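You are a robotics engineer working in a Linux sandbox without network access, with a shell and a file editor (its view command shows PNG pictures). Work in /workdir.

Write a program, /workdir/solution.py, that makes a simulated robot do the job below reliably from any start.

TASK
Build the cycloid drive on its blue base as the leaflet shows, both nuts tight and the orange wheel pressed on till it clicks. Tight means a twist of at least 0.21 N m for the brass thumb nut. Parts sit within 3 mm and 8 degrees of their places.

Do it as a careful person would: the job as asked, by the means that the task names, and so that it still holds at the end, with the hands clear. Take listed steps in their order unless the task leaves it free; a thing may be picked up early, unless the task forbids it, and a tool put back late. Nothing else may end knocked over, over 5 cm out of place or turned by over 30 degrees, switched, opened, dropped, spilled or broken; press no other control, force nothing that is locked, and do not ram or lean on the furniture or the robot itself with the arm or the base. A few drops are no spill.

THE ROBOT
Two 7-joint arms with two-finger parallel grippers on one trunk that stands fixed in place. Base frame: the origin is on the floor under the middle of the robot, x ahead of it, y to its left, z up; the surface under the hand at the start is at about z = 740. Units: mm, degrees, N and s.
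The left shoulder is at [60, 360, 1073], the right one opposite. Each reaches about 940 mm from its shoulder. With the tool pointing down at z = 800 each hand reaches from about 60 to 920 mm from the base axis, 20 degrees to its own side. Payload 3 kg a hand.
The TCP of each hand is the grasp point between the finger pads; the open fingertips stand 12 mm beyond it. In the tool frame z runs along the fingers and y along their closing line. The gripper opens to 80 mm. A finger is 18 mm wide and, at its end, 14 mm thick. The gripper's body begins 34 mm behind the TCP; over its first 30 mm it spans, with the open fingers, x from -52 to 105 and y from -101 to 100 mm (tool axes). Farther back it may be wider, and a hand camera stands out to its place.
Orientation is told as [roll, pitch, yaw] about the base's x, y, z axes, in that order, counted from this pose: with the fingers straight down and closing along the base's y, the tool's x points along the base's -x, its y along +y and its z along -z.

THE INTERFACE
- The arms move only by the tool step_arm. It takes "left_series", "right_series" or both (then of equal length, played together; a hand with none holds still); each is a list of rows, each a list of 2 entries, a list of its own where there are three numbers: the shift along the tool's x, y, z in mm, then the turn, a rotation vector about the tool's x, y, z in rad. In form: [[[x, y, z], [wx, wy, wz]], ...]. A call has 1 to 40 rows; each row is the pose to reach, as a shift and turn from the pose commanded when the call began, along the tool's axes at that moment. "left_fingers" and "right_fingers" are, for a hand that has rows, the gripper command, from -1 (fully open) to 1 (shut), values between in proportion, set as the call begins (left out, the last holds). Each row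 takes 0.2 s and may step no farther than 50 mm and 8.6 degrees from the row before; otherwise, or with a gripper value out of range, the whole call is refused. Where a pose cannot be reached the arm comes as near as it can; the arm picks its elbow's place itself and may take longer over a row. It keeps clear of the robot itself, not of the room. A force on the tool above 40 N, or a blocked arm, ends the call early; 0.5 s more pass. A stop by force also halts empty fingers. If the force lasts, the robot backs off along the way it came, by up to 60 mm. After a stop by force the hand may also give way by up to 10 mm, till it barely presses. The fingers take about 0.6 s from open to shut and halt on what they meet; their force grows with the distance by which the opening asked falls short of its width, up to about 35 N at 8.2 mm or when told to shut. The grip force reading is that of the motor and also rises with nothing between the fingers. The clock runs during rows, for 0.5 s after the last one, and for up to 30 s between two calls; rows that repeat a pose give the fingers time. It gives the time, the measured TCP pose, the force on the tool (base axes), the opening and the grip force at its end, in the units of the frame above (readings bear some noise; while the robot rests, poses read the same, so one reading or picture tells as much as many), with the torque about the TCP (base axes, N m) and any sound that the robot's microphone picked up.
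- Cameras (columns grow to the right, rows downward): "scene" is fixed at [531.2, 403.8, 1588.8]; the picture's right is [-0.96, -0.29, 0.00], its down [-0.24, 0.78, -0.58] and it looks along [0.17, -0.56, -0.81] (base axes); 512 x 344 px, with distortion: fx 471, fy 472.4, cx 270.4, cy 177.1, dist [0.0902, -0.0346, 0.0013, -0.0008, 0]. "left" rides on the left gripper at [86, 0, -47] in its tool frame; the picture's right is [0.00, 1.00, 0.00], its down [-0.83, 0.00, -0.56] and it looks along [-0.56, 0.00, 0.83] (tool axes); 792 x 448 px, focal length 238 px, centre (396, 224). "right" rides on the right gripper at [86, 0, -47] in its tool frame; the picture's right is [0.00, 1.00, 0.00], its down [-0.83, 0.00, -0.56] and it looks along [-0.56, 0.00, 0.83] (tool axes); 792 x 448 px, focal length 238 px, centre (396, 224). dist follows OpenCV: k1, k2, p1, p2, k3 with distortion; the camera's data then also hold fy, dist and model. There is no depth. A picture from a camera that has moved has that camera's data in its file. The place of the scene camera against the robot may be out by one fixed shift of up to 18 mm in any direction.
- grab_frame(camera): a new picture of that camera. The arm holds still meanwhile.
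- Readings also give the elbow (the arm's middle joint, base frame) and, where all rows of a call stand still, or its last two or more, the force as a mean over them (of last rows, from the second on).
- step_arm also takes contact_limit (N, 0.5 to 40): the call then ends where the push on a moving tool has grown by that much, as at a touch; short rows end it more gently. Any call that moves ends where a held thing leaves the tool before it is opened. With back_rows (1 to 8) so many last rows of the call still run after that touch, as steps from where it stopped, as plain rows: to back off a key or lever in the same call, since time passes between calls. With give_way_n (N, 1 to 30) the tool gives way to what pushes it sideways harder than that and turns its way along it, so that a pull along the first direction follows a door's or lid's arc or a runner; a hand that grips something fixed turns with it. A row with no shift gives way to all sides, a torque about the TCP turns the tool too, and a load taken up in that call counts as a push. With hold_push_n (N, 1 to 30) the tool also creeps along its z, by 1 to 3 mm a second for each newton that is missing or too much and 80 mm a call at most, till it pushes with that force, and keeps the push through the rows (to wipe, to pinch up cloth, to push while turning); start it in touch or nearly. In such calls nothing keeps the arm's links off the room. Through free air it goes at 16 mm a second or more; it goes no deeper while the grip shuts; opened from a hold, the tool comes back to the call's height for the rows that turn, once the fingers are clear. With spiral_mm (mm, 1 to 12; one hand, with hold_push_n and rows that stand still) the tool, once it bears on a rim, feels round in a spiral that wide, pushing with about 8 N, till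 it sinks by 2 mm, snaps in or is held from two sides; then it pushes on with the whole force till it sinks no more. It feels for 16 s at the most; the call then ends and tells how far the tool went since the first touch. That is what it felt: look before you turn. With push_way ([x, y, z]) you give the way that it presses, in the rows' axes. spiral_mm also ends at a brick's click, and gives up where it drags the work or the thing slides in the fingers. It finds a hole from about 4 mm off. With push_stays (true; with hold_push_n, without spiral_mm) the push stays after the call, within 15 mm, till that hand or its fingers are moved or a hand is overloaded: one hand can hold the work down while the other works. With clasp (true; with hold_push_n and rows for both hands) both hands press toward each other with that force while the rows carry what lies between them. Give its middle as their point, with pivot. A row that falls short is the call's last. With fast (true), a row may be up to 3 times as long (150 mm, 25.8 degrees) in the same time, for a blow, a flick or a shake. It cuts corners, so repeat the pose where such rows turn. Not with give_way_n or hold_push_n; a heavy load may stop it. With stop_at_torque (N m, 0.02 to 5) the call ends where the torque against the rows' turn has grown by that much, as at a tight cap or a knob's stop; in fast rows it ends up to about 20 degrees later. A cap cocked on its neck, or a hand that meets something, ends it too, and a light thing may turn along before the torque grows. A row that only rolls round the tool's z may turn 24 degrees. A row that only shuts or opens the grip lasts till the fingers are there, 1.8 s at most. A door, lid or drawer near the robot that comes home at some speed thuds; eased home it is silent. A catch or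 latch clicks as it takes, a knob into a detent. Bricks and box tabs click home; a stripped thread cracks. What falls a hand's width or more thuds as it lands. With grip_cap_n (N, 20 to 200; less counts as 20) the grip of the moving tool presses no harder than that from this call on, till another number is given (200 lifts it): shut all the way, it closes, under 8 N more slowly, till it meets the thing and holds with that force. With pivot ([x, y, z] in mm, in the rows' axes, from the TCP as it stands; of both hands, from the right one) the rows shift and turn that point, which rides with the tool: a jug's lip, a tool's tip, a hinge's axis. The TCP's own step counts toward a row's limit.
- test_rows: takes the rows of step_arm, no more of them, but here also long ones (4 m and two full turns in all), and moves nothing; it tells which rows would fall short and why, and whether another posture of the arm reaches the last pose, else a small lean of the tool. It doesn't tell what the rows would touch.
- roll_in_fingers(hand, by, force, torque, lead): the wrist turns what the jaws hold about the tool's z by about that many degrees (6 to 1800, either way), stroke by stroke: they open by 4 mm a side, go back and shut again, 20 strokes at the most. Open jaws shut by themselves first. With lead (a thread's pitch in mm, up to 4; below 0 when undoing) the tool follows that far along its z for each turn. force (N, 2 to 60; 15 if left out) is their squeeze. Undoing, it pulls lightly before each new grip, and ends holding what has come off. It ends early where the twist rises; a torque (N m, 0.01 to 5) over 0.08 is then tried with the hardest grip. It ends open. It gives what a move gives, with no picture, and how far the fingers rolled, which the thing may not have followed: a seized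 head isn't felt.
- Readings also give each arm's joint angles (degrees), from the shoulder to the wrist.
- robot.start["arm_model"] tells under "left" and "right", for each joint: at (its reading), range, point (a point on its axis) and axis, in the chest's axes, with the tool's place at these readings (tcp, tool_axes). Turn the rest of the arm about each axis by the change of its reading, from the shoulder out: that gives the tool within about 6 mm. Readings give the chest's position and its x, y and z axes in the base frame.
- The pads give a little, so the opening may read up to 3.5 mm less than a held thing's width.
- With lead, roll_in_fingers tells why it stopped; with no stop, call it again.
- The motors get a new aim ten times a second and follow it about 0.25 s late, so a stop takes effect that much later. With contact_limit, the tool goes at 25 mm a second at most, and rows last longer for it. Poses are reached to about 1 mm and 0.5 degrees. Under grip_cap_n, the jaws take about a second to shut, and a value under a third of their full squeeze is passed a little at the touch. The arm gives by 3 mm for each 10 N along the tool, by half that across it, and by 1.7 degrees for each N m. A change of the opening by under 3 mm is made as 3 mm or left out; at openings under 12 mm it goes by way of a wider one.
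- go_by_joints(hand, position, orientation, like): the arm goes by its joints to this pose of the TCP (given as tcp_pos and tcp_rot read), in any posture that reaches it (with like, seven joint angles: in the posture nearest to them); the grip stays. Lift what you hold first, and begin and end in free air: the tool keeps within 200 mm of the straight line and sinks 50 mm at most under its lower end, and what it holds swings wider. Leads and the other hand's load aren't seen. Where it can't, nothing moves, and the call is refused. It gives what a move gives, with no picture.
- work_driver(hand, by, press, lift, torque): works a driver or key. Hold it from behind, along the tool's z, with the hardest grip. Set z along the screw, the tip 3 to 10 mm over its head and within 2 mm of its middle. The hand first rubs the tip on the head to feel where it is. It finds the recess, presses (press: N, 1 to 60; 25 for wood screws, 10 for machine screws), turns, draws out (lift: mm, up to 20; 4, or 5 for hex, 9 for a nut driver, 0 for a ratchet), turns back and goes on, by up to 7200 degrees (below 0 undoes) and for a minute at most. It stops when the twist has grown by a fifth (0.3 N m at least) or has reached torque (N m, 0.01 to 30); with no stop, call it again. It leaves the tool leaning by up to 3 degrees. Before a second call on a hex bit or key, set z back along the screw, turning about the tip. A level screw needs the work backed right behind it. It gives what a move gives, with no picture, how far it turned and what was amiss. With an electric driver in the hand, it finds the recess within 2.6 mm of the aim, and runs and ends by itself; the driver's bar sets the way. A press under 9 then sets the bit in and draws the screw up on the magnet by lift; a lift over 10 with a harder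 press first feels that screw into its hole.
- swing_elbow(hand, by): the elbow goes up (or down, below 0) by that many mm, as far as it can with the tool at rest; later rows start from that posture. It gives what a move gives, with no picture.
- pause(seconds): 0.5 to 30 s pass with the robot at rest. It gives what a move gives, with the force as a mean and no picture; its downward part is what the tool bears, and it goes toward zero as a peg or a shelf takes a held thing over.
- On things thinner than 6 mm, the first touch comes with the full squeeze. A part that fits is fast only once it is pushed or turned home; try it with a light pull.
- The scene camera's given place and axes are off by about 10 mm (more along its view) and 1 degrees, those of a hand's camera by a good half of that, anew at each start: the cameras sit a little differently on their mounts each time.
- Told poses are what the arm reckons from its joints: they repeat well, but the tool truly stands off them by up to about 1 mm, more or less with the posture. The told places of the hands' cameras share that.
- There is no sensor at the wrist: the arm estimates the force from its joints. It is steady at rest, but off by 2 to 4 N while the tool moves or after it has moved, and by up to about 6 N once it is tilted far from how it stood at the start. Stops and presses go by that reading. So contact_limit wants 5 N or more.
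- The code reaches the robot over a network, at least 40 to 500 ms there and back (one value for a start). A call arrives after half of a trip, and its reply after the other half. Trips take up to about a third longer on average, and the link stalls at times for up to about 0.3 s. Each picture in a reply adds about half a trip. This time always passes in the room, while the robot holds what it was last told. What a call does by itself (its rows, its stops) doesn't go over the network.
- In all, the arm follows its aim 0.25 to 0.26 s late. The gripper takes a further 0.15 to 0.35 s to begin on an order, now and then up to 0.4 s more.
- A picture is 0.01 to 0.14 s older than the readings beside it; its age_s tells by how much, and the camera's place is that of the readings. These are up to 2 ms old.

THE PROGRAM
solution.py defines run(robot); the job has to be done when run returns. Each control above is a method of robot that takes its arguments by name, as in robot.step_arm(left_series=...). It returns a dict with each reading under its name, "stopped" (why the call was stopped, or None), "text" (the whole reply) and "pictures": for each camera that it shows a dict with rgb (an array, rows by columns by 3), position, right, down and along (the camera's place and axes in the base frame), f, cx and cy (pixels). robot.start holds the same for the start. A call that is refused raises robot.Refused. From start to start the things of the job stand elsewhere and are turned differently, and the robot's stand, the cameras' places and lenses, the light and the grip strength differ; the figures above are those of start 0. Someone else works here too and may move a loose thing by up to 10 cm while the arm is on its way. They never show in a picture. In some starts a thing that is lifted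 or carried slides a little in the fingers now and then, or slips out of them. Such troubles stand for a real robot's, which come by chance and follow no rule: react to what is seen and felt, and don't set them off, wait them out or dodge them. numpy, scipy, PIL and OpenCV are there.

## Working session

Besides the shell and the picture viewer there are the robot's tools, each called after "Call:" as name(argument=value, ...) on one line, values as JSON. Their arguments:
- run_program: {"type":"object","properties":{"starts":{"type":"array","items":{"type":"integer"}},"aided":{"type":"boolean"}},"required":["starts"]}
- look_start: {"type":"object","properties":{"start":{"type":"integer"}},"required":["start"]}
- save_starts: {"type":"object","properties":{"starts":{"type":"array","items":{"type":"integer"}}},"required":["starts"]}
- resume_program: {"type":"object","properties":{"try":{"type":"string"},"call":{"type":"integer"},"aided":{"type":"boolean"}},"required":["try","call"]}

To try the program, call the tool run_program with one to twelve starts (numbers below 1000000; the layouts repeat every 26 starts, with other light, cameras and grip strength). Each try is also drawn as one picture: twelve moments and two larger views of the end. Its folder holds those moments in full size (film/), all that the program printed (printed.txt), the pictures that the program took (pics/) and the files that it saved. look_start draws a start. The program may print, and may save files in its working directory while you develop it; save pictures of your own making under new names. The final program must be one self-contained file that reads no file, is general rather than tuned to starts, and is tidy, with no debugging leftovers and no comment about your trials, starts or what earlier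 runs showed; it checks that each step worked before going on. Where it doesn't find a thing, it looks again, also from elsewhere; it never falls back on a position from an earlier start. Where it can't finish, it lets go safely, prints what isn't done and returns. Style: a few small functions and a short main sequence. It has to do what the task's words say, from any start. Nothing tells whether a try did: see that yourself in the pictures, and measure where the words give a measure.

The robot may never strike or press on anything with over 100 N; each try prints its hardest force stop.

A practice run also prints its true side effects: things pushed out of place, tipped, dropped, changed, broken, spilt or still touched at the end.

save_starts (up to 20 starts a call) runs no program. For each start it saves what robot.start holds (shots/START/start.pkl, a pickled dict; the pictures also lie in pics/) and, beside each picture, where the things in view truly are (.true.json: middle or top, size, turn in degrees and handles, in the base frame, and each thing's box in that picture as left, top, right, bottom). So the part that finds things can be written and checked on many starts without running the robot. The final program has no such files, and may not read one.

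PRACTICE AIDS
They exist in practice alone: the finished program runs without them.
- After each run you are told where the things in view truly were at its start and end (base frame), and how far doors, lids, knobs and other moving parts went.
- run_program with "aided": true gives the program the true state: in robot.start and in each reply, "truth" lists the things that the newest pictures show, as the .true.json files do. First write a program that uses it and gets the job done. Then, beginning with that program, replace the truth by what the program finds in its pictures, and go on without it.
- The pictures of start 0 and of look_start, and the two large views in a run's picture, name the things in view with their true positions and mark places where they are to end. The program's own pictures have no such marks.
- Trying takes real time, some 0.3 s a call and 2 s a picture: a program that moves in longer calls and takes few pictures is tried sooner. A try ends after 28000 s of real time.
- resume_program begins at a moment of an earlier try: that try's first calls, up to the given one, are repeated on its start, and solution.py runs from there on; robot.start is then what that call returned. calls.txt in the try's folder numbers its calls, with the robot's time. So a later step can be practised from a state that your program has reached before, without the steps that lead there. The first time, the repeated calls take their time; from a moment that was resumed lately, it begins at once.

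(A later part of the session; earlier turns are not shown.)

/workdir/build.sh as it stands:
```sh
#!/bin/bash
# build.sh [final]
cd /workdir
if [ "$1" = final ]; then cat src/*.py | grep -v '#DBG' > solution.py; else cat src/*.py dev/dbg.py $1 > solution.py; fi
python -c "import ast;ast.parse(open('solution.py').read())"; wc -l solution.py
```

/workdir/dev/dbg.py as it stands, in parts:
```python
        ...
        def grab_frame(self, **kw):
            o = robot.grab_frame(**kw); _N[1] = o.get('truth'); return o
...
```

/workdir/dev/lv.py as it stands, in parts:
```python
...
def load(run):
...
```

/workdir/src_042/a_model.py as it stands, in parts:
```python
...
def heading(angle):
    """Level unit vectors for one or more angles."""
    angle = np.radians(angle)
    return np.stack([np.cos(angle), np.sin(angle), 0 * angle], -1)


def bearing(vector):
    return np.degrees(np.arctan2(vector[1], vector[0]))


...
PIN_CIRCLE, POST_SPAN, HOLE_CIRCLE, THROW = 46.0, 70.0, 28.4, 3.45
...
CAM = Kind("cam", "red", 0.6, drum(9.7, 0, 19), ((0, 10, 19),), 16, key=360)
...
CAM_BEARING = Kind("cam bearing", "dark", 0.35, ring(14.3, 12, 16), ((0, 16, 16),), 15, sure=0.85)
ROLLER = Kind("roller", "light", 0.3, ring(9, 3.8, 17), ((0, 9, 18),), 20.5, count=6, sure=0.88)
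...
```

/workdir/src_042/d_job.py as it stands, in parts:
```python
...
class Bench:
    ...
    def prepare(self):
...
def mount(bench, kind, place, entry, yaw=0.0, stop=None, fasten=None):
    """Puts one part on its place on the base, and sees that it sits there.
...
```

View /workdir/runs/042_start139/film.png

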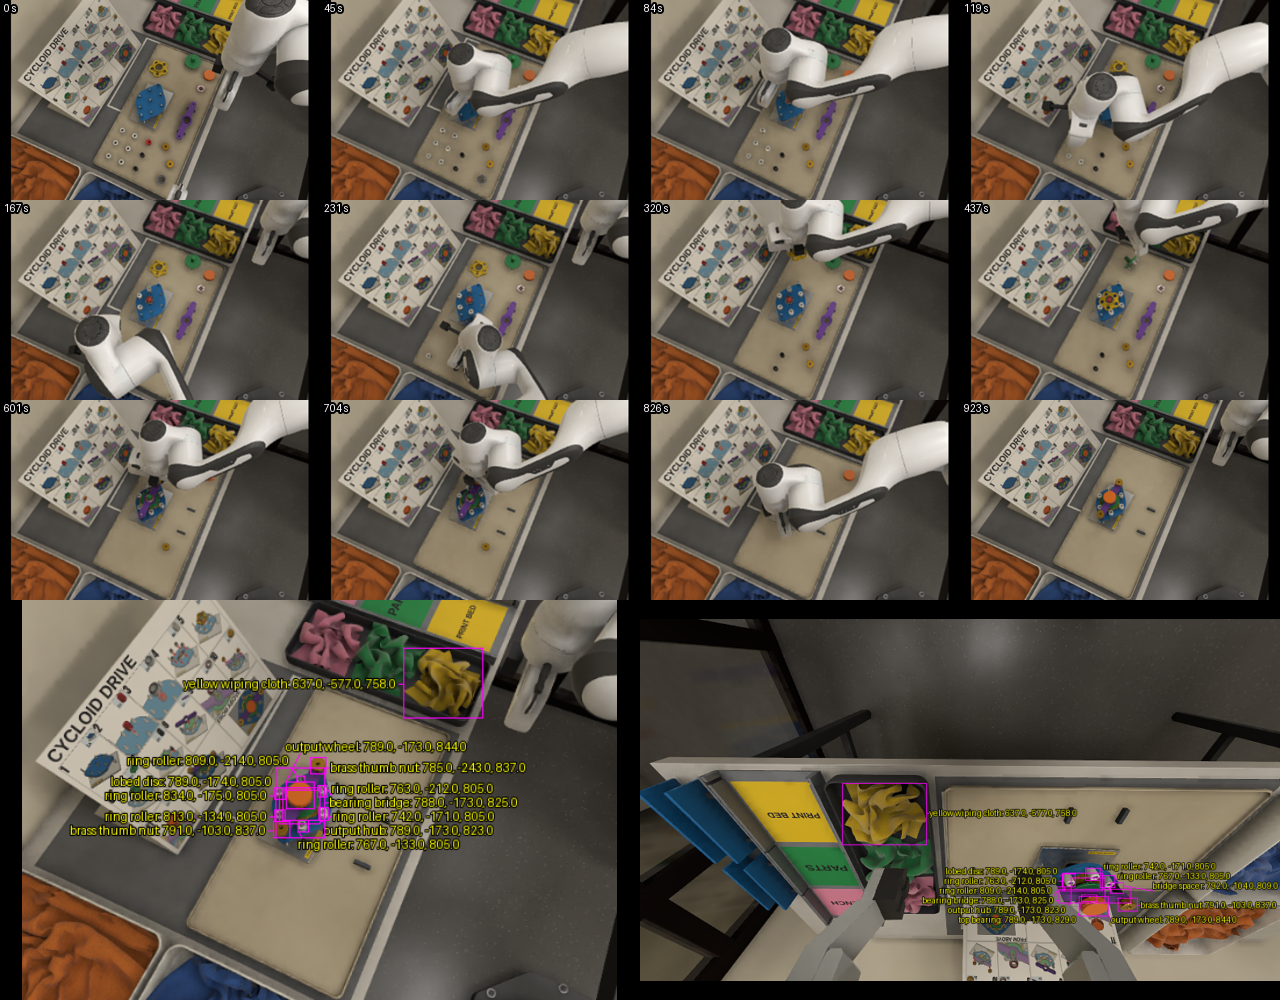

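```bash
cd /workdir && cat dev/dbg.py; cat > dev/x11.py <<'EOF'


def build(bench):
    bench.prepare()
    cam = mount(bench, CAM, (THROW, 0, 0), entry=23)
    crank = bearing(mount(bench, CAM_BEARING, THROW * heading(bearing(cam.pos)), entry=23).pos)
    for angle in (0, 60, -60, 120, -120, 180):
        mount(bench, ROLLER, PIN_CIRCLE * heading(angle), entry=16)
EOF
./build.sh dev/x11.py
```

```text
# ---- debugging
import pickle as _pk, sys as _sys
np.set_printoptions(precision=2, suppress=True, linewidth=250)
_LOG = open('log.txt', 'w'); _SHOTS = []; _N = [0, None]
def _f(a):
    if isinstance(a, Thing): return f'<{a.kind.name} {np.round(a.pos,2)} {a.yaw if a.yaw is None else round(float(a.yaw),1)} s{a.score:.2f}>'
    if isinstance(a, tuple): return ' '.join(map(_f, a))
    if isinstance(a, (float, np.floating)): return f'{a:.2f}'
    return str(a)
def note(*a): print('#', *map(_f, a), file=_LOG, flush=True)
def note_call(arm, n, limits):
    o = arm.reply; _N[0] += 1
    extra = [l[:150] for l in o['text'].split('\n') if not l.startswith(('left_', 'right_', 'chest', 'time_s', 'left joints', 'right joints'))]
    lim = {k.replace('right_', '').replace('left_', '')[:7]: round(v, 2) for k, v in limits.items() if k != 'push_way'}
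    print(_N[0], o['time_s'], arm.side[0], _sys._getframe(3).f_code.co_name, n, lim or '', arm.read('tcp_pos'), arm.read('tcp_rot'), 'F', arm.read('ft_force'), 'Tz', arm.read('wrist_torque')[2], 'o', arm.read('opening'), arm.read('finger_force'), extra or '', file=_LOG, flush=True)
def note_shot(arm):
    _N[0] += 1
    h = arm.held and arm.carried()
    _SHOTS.append(dict(call=_N[0], side=arm.side, pos=arm.pos, rot=arm.rot, opening=arm.read('opening'), mount=arm.mount, tag=_sys._getframe(2).f_code.co_name, held=h and (h.kind.name, h.pos, h.yaw), truth=_N[1]))
    _pk.dump(_SHOTS, open('shots.pkl', 'wb'))
    tr = [(np.array(x['centre']) - h.pos - [0, 0, h.kind.columns[0][2] / 2], x['size'], x['yaw']) for x in _N[1] or [] if h and gap(x['centre'], h.pos) < 25 and abs(x['centre'][2] - h.pos[2]) < 40]
    print(_N[0], 'shot', len(_SHOTS) - 1, _SHOTS[-1]['tag'], ('TRUE', h.kind.name, tr, round(h.yaw, 1)) if h else '', file=_LOG, flush=True)
def note_truth(arm):
    if 'truth' not in arm.robot.start: return
    note('TRUTH', [(x['name'][:8], x['centre'][:2], x['yaw']) for x in _N[1] or [] if 'bearing bridge' in x['name'] or 'nut' in x['name'] and gap(x['centre'], arm.pos) < 15])
_run = run
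def run(robot):
    class Spy:
        def __getattr__(self, k): return getattr(robot, k)
        def grab_frame(self, **kw):
            o = robot.grab_frame(**kw); _N[1] = o.get('truth'); return o
    _run(Spy())
1392 solution.py
```

Call:
run_program(starts=[134,136], aided=true)

```text
start 134: the program ran to its end; ended at 365 s after 199 calls; force stops 0; side effects: none; picture: runs/043_start134/film.png
truly, at the start (base frame, mm): ring roller middle [845.0, 65.0, 755.0], turned -90.0 degrees; ring roller middle [845.0, 13.0, 755.0], turned -90.0 degrees; ring roller middle [845.0, -39.0, 755.0], turned -90.0 degrees; ring roller middle [793.0, 65.0, 755.0], turned -90.0 degrees; ring roller middle [793.0, 13.0, 755.0], turned -90.0 degrees; ring roller middle [793.0, -39.0, 755.0], turned -90.0 degrees; bridge spacer middle [735.0, 65.0, 759.0], turned -90.0 degrees; bridge spacer middle [735.0, 13.0, 759.0], turned -90.0 degrees; eccentric cam middle [735.0, -39.0, 755.0], turned -90.0 degrees; cam bearing middle [635.0, 60.0, 754.0], turned 180.0 degrees; lobed disc middle [835.0, -324.0, 755.0], turned 11.0 degrees; output hub middle [805.0, -424.0, 771.0], turned -23.0 degrees; bearing bridge middle [640.0, -175.0, 760.0], turned -90.0 degrees; top bearing middle [717.0, -290.0, 751.0], turned -98.0 degrees; brass thumb nut middle [630.0, 0.0, 753.0], turned 180.0 degrees; brass thumb nut middle [670.0, -50.0, 753.0], turned 180.0 degrees
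truly, at the end (base frame, mm): ring roller middle [744.0, -176.0, 805.0], turned -63.0 degrees; ring roller middle [768.0, -215.0, 805.0], turned -41.0 degrees; ring roller middle [767.0, -135.0, 805.0], turned 122.0 degrees; ring roller middle [813.0, -216.0, 805.0], turned 56.0 degrees; ring roller middle [813.0, -135.0, 805.0], turned 6.0 degrees; ring roller middle [836.0, -176.0, 805.0], turned -130.0 degrees; bridge spacer middle [735.0, 65.0, 759.0], turned -90.0 degrees; bridge spacer middle [735.0, 13.0, 759.0], turned -90.0 degrees; eccentric cam middle [793.0, -175.0, 805.0], turned -90.0 degrees; cam bearing middle [793.0, -175.0, 804.0], turned -116.0 degrees; lobed disc middle [836.0, -324.0, 755.0], turned 11.0 degrees; output hub middle [805.0, -424.0, 771.0], turned -23.0 degrees; bearing bridge middle [640.0, -175.0, 760.0], turned -90.0 degrees; top bearing middle [717.0, -290.0, 751.0], turned -98.0 degrees; brass thumb nut middle [630.0, 0.0, 753.0], turned 180.0 degrees; brass thumb nut middle [670.0, -50.0, 753.0], turned 180.0 degrees
The drive is built.

start 136: the program ran to its end; ended at 334 s after 195 calls; force stops 0; side effects: none; picture: runs/043_start136/film.png
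truly, at the start (base frame, mm): ring roller middle [845.0, 65.0, 755.0], turned -90.0 degrees; ring roller middle [845.0, 13.0, 755.0], turned -90.0 degrees; ring roller middle [845.0, -39.0, 755.0], turned -90.0 degrees; ring roller middle [793.0, 65.0, 755.0], turned -90.0 degrees; ring roller middle [793.0, 13.0, 755.0], turned -90.0 degrees; ring roller middle [793.0, -39.0, 755.0], turned -90.0 degrees; bridge spacer middle [735.0, 65.0, 759.0], turned -90.0 degrees; bridge spacer middle [735.0, 13.0, 759.0], turned -90.0 degrees; eccentric cam middle [735.0, -39.0, 755.0], turned -90.0 degrees; cam bearing middle [635.0, 60.0, 754.0], turned 180.0 degrees; lobed disc middle [743.0, -318.0, 755.0], turned 91.0 degrees; output hub middle [708.0, -424.0, 771.0], turned 90.0 degrees; bearing bridge middle [640.0, -175.0, 760.0], turned -90.0 degrees; top bearing middle [646.0, -334.0, 751.0], turned 97.0 degrees; brass thumb nut middle [630.0, 0.0, 753.0], turned 180.0 degrees; brass thumb nut middle [670.0, -50.0, 753.0], turned 180.0 degrees
truly, at the end (base frame, mm): ring roller middle [744.0, -175.0, 805.0], turned -65.0 degrees; ring roller middle [767.0, -215.0, 805.0], turned -41.0 degrees; ring roller middle [813.0, -215.0, 805.0], turned -177.0 degrees; ring roller middle [767.0, -136.0, 805.0], turned 67.0 degrees; ring roller middle [813.0, -135.0, 805.0], turned 7.0 degrees; ring roller middle [836.0, -175.0, 805.0], turned -131.0 degrees; bridge spacer middle [735.0, 65.0, 759.0], turned -90.0 degrees; bridge spacer middle [735.0, 13.0, 759.0], turned -90.0 degrees; eccentric cam middle [794.0, -175.0, 805.0], turned -90.0 degrees; cam bearing middle [794.0, -175.0, 804.0], turned -161.0 degrees; lobed disc middle [743.0, -318.0, 755.0], turned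 91.0 degrees; output hub middle [708.0, -424.0, 771.0], turned 90.0 degrees; bearing bridge middle [640.0, -175.0, 760.0], turned -90.0 degrees; top bearing middle [646.0, -334.0, 751.0], turned 97.0 degrees; brass thumb nut middle [630.0, 0.0, 753.0], turned 180.0 degrees; brass thumb nut middle [670.0, -50.0, 753.0], turned 180.0 degrees
The drive is built.
```

```bash
cd /workdir && ./build.sh final && cmp solution.py final_042.py && python - <<'EOF'
import json,glob,os,numpy as np
for s in (134,136):
    print('==',s)
    calls=[l.split() for l in open(f'runs/042_start{s}/calls.txt')]
    g=[(c[0],c[1]) for c in calls if c[3]=='grab_frame']
    fs=sorted(glob.glob(f'runs/042_start{s}/pics/*.json'))
    out=[]
    for i,f in enumerate(fs[:60]):
        j=json.load(open(f)); p=np.round(j.get('position',j.get('pos')))
        out.append(f"{os.path.basename(f)[:5]}{tuple(int(v) for v in p)}")
    print(' '.join(out).replace(', ',','))
    print(' '.join(f'{a}@{b}' for a,b in g[:55]))
EOF
```

```text
1326 solution.py
== 134
000_l(412,209,1107) 000_r(403,-213,1098) 000_s(439,-200,1717) 003_r(551,-180,1047) 006_r(688,-177,947) 008_r(756,-80,948) 011_r(756,-275,948) 013_r(888,-213,948) 016_r(592,-336,947) 018_r(594,-14,947) 022_r(650,-19,870) 030_r(707,-157,948) 040_r(708,-156,944) 045_r(595,139,869) 053_r(704,-174,947) 059_r(705,-174,947) 063_r(721,-98,862) 071_r(743,-175,934) 080_r(739,-175,932) 083_r(706,-24,848) 091_r(824,-231,921) 097_r(823,-232,921) 100_r(904,-18,907) 115_r(730,-115,874) 122_r(785,-299,948) 127_r(786,-299,948) 131_l(626,38,950) 133_l(701,56,950) 137_l(871,95,883) 152_r(606,77,874) 160_r(593,-335,947) 162_r(593,-15,948) 165_r(538,74,875) 172_r(680,-122,948) 180_r(677,-123,946) 184_l(899,-12,907) 199_r(674,0,874) 206_r(678,-221,947) 213_r(679,-222,944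) 218_l(915,49,899) 232_r(674,-1,874) 239_r(656,-175,948) 246_r(656,-175,943) 250_r(759,-277,875) 257_r(749,-98,947) 262_r(750,-98,948) 265_r(733,-373,896) 271_r(733,-372,873) 274_r(702,-175,948) 279_r(714,-129,948) 283_r(707,97,880) 289_r(775,-18,948) 294_r(775,-18,948) 298_r(647,97,866) 304_r(775,-152,935) 309_r(774,-152,935) 313_r(596,-98,877) 319_r(746,-98,948) 324_r(747,-97,948) 328_r(630,-302,868)
3@4.7 5@8.7 7@11.5 9@14.8 11@17.8 13@26.4 15@30.7 18@36.1 24@47.2 32@60.1 36@65.3 42@77.2 47@86.1 50@90.4 56@100.7 63@113.0 66@117.0 72@127.3 77@135.2 80@140.2 92@161.1 98@171.7 103@179.7 106@188.2 108@190.6 111@196.7 124@221.2 131@233.8 133@237.8 136@242.7 142@253.6 149@265.6 153@274.5 166@299.0 172@309.9 179@321.8 183@330.6 196@355.6 202@366.0 209@377.6 213@382.5 219@392.8 224@401.1 227@405.4 232@413.0 235@418.0 240@426.9 243@431.0 249@440.9 254@450.5 257@454.7 263@465.7 268@475.3 271@479.4 277@489.9
== 136
000_l(508,264,1114) 000_r(454,-218,1063) 000_s(312,626,1050) 003_r(555,-181,1050) 006_r(690,-177,949) 008_r(756,-83,950) 011_r(756,-272,949) 013_r(885,-211,950) 016_r(596,-338,950) 018_r(595,-16,949) 022_r(652,-22,871) 030_r(710,-158,950) 041_r(707,-162,948) 045_r(597,135,868) 053_r(708,-176,949) 062_r(705,-175,948) 066_r(727,-103,863) 073_r(745,-176,937) 080_r(746,-175,937) 083_r(698,13,851) 091_r(824,-231,925) 099_r(823,-232,924) 103_l(626,37,949) 105_l(702,55,949) 109_l(779,-15,881) 118_r(595,-338,946) 121_r(594,-17,950) 124_r(695,15,864) 131_r(785,-128,937) 137_r(786,-129,938) 140_r(899,-16,907) 154_r(708,-104,876) 161_r(683,-125,950) 169_r(682,-124,950) 172_r(895,31,910) 185_r(708,-103,877) 192_r(681,-226,950) 200_r(682,-228,946) 204_l(910,45,896) 219_r(676,-3,875) 225_r(659,-176,950) 231_r(658,-175,949) 234_r(690,-388,877) 241_r(750,-100,950) 246_r(751,-101,950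) 249_r(636,-378,896) 255_r(636,-378,875) 258_r(704,-176,950) 263_r(705,-176,950) 267_r(649,5,881) 273_r(775,-190,950) 278_r(776,-190,949) 282_r(719,-27,868) 288_r(782,-337,937) 293_r(781,-337,937) 297_r(597,-251,879) 303_r(748,-250,950) 308_r(748,-250,950) 312_r(566,-364,869) 318_r(705,-176,950)
3@3.5 5@7.2 7@9.8 9@13.1 11@16.1 13@25.1 15@29.7 18@35.0 24@46.1 33@63.0 36@67.0 42@78.6 49@91.5 52@95.1 58@105.2 63@113.4 66@118.8 72@128.6 79@141.0 82@147.9 84@150.1 87@156.8 95@170.9 97@175.0 100@180.2 106@190.4 111@198.1 114@204.7 126@223.4 132@233.4 139@244.0 142@249.7 154@270.0 160@280.5 167@291.7 171@300.8 184@324.0 190@334.6 195@342.4 198@346.5 204@357.4 209@365.9 212@371.5 217@379.2 220@384.0 225@391.5 228@395.4 234@405.1 239@414.0 242@417.7 248@428.5 253@437.4 256@441.3 262@451.3 267@459.6
```

```bash
cd /workdir && cat > solution.py <<'EOF'
def run(robot):
    s = robot.start
    for side in ('left', 'right'):
        print(side, s[side+'_tcp_pos'], s[side+'_tcp_rot'], s[side+'_opening'], s[side+'_finger_force'], s[side+'_ft_force'])
    o = robot.pause(seconds=0.5)
    print([(o[side+'_opening'], o[side+'_finger_force']) for side in ('left', 'right')])
    for side in ('left', 'right'): o = robot.grab_frame(camera=side)
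    print([(x['centre'], x.get('tilt')) for x in o.get('truth', []) if 'roller' in x['name']])
EOF
```

```text
(no output)
```

Call:
resume_program(try="runs/042_start136", call=90, aided=true)

```text
start 136: the program ran to its end; ended at 164 s after 3 calls; force stops 0; side effects: none; picture: runs/044_start136/film.png
truly, at the start (base frame, mm): ring roller middle [845.0, 65.0, 755.0], turned -90.0 degrees; ring roller middle [845.0, 13.0, 755.0], turned -90.0 degrees; ring roller middle [845.0, -39.0, 755.0], turned -90.0 degrees; ring roller middle [793.0, 65.0, 755.0], turned -90.0 degrees; ring roller middle [793.0, 13.0, 755.0], turned -90.0 degrees; ring roller middle [793.0, -39.0, 755.0], turned -90.0 degrees; bridge spacer middle [735.0, 65.0, 759.0], turned -90.0 degrees; bridge spacer middle [735.0, 13.0, 759.0], turned -90.0 degrees; eccentric cam middle [735.0, -39.0, 755.0], turned -90.0 degrees; cam bearing middle [635.0, 60.0, 754.0], turned 180.0 degrees; lobed disc middle [743.0, -318.0, 755.0], turned 91.0 degrees; output hub middle [708.0, -424.0, 771.0], turned 90.0 degrees; bearing bridge middle [640.0, -175.0, 760.0], turned -90.0 degrees; top bearing middle [646.0, -334.0, 751.0], turned 97.0 degrees; brass thumb nut middle [630.0, 0.0, 753.0], turned 180.0 degrees; brass thumb nut middle [670.0, -50.0, 753.0], turned 180.0 degrees
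truly, at the end (base frame, mm): ring roller middle [845.0, 65.0, 755.0], turned -90.0 degrees; ring roller middle [845.0, 13.0, 755.0], turned -90.0 degrees; ring roller middle [845.0, -39.0, 755.0], turned -90.0 degrees; ring roller middle [782.0, -16.0, 755.0], turned -102.0 degrees; ring roller middle [814.0, -136.0, 805.0], turned 6.0 degrees; ring roller middle [836.0, -175.0, 805.0], turned -131.0 degrees; bridge spacer middle [735.0, 65.0, 759.0], turned -90.0 degrees; bridge spacer middle [735.0, 13.0, 759.0], turned -90.0 degrees; eccentric cam middle [793.0, -174.0, 805.0], turned -79.0 degrees; cam bearing middle [794.0, -174.0, 804.0], turned -116.0 degrees; lobed disc middle [743.0, -318.0, 755.0], turned 91.0 degrees; output hub middle [708.0, -424.0, 771.0], turned 90.0 degrees; bearing bridge middle [640.0, -175.0, 760.0], turned -90.0 degrees; top bearing middle [646.0, -334.0, 751.0], turned 97.0 degrees; brass thumb nut middle [630.0, 0.0, 753.0], turned 180.0 degrees; brass thumb nut middle [670.0, -50.0, 753.0], turned 180.0 degrees
left [792.6, 62.5, 766.6] [0.0, 4.2, 79.9] 0.0 22.4 [-0.8, -0.7, -0.8]
right [499.5, -431.3, 988.2] [0.4, -0.3, 0.2] 26.0 0.2 [0.2, -0.2, 2.2]
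[(0.0, 22.2), (26.0, 0.1)]
[([845.0, 65.0, 755.0], 0), ([845.0, 13.0, 755.0], 0), ([845.0, -39.0, 755.0], 0), ([782.0, -16.0, 755.0], 0), ([814.0, -136.0, 805.0], 0), ([836.0, -175.0, 805.0], 0)]
```

Call:
resume_program(try="runs/042_start134", call=127, aided=true)

```text
start 134: the program ran to its end; ended at 230 s after 3 calls; force stops 0; side effects: none; picture: runs/045_start134/film.png
truly, at the start (base frame, mm): ring roller middle [845.0, 65.0, 755.0], turned -90.0 degrees; ring roller middle [845.0, 13.0, 755.0], turned -90.0 degrees; ring roller middle [845.0, -39.0, 755.0], turned -90.0 degrees; ring roller middle [793.0, 65.0, 755.0], turned -90.0 degrees; ring roller middle [793.0, 13.0, 755.0], turned -90.0 degrees; ring roller middle [793.0, -39.0, 755.0], turned -90.0 degrees; bridge spacer middle [735.0, 65.0, 759.0], turned -90.0 degrees; bridge spacer middle [735.0, 13.0, 759.0], turned -90.0 degrees; eccentric cam middle [735.0, -39.0, 755.0], turned -90.0 degrees; cam bearing middle [635.0, 60.0, 754.0], turned 180.0 degrees; lobed disc middle [835.0, -324.0, 755.0], turned 11.0 degrees; output hub middle [805.0, -424.0, 771.0], turned -23.0 degrees; bearing bridge middle [640.0, -175.0, 760.0], turned -90.0 degrees; top bearing middle [717.0, -290.0, 751.0], turned -98.0 degrees; brass thumb nut middle [630.0, 0.0, 753.0], turned 180.0 degrees; brass thumb nut middle [670.0, -50.0, 753.0], turned 180.0 degrees
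truly, at the end (base frame, mm): ring roller middle [845.0, 65.0, 755.0], turned -90.0 degrees; ring roller middle [845.0, 13.0, 755.0], turned -90.0 degrees; ring roller middle [813.0, -215.0, 805.0], turned -174.0 degrees; ring roller middle [625.0, 61.0, 755.0], turned 100.0 degrees; ring roller middle [813.0, -136.0, 805.0], turned -18.0 degrees; ring roller middle [836.0, -175.0, 805.0], turned -131.0 degrees; bridge spacer middle [735.0, 65.0, 759.0], turned -90.0 degrees; bridge spacer middle [735.0, 13.0, 759.0], turned -90.0 degrees; eccentric cam middle [794.0, -175.0, 805.0], turned -89.0 degrees; cam bearing middle [794.0, -175.0, 804.0], turned -116.0 degrees; lobed disc middle [835.0, -324.0, 755.0], turned 11.0 degrees; output hub middle [805.0, -424.0, 771.0], turned -23.0 degrees; bearing bridge middle [640.0, -175.0, 760.0], turned -90.0 degrees; top bearing middle [717.0, -290.0, 751.0], turned -98.0 degrees; brass thumb nut middle [630.0, 0.0, 753.0], turned 180.0 degrees; brass thumb nut middle [670.0, -50.0, 753.0], turned 180.0 degrees
left [499.7, 429.8, 991.9] [0.1, -0.1, 0.1] 26.5 0.1 [1.4, 0.8, 1.1]
right [695.4, 64.5, 767.5] [0.0, -0.1, -8.0] 0.0 31.4 [2.1, 1.2, 0.1]
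[(26.5, 0.2), (0.0, 31.4)]
[([845.0, 65.0, 755.0], 0), ([845.0, 13.0, 755.0], 0), ([813.0, -215.0, 805.0], 0), ([625.0, 61.0, 755.0], 0), ([813.0, -136.0, 805.0], 0), ([836.0, -175.0, 805.0], 0)]
```

```bash
cd /workdir && ./build.sh final && cmp solution.py final_042.py
```

```text
1326 solution.py
```

```bash
cd /workdir && cat dev/nuts.py; python - <<'EOF'
import glob, cv2, numpy as np
tiles=[]
for s in range(128,140):
    f=sorted(glob.glob(f'runs/042_start{s}/film/11_*.png'))[0]
    im=cv2.imread(f); im=cv2.resize(im,(480,int(480*im.shape[0]/im.shape[1])),interpolation=cv2.INTER_CUBIC)
    t=np.zeros((330,480,3),np.uint8); t[:min(330,im.shape[0])]=im[:330]
    cv2.putText(t,str(s),(5,22),0,0.8,(0,255,255),2); tiles.append(t)
cv2.imwrite('pics/ends042.png',np.vstack([np.hstack(tiles[i:i+3]) for i in range(0,12,3)]))
EOF
```

```text
exec(open('/workdir/dev/lv.py').read())
import sys
for f in sorted(sum((glob.glob(f'runs/{a}*/log.txt') for a in sys.argv[1:]),[])):
    run=f.split('/')[1]; S=pickle.load(open(f'runs/{run}/shots.pkl','rb')); lines=open(f).read().split('# MOUNT nut')[1:]
    for part in lines:
        part=part.split('# MOUNT')[0]; sh=re.findall(r'shot (\d+) (\w+)',part)
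        ins=[int(i) for i,t in sh if t=='insert']; 
        if not ins or not S[ins[0]]['truth']: continue
        d=S[ins[0]]; n0=[x for x in d['truth'] if 'nut' in x['name'] and x['centre'][2]>860]; b0=[x['yaw'] for x in d['truth'] if 'bearing bridge' in x['name']]
        e=[int(i) for i,t in sh if t=='seated']
        n1=e and [x for x in S[e[0]]['truth'] if 'nut' in x['name'] and gap(x['centre'],d['pos'])<9]; b1=e and [x['yaw'] for x in S[e[0]]['truth'] if 'bearing bridge' in x['name']]
        g=re.findall(r" take .* (\S+) *$",part,re.M); il=re.search(r'# insert 0 (\S+)',part)[1]; z=re.findall(r'\d+ \S+ r insert .*?\] \[',part)[-1].split(',')[-1][:6]
        print(run,part[:9],'grip',g[-1],'left',il,z,'wrings',part.count('# wring'),n0 and n0[0]['yaw'],n1 and n1[0]['yaw'],'over',n0 and n1 and wrap(n0[0]['yaw']-b0[0]+20-n1[0]['yaw']+b1[0]))
```

View /workdir/pics/ends042.png

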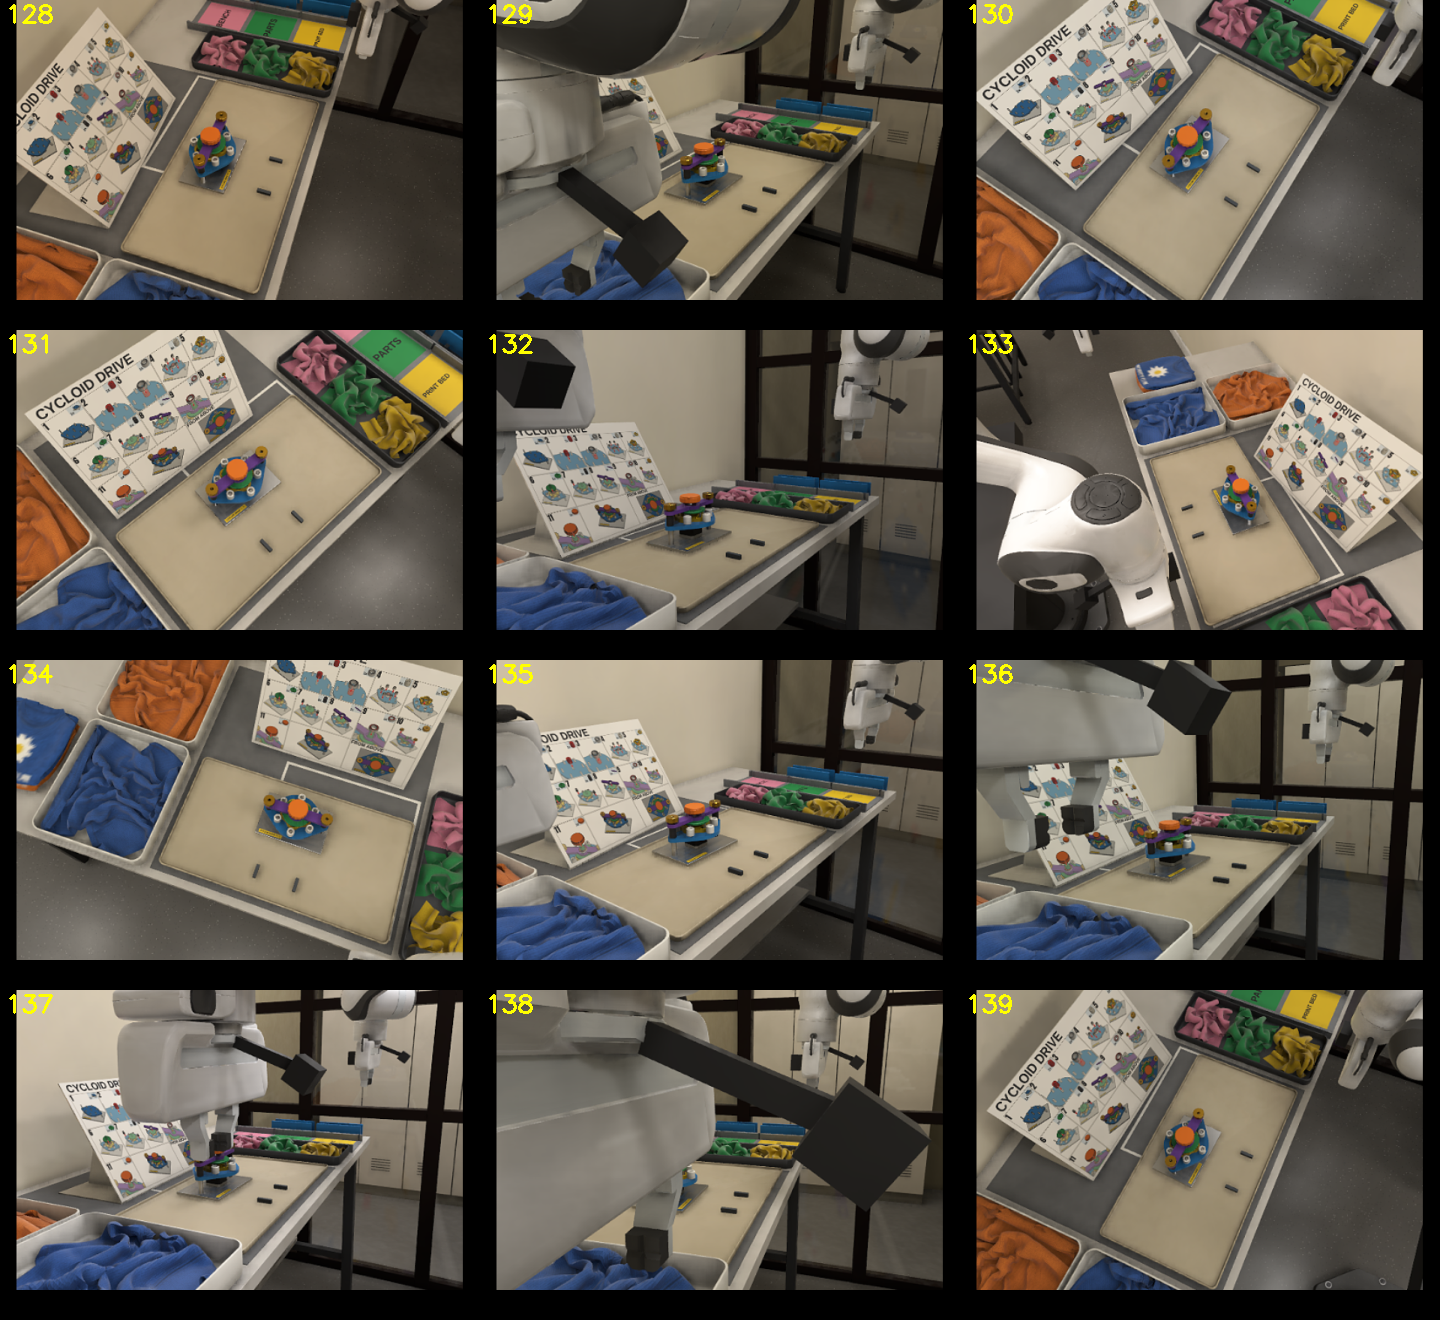

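```bash
cd /workdir && python - <<'EOF'
import glob, cv2, numpy as np
tiles=[]
for s in (137,138):
    f=sorted(glob.glob(f'runs/042_start{s}/pics/*_right.png'))[-1]
    im=cv2.imread(f)[60:380,200:600]; im=cv2.resize(im,None,fx=1.6,fy=1.6,interpolation=cv2.INTER_CUBIC)
    cv2.putText(im,str(s),(5,22),0,0.8,(0,255,255),2); tiles.append(im)
cv2.imwrite('pics/a.png',np.hstack(tiles))
EOF
```

```text
(no output)
```

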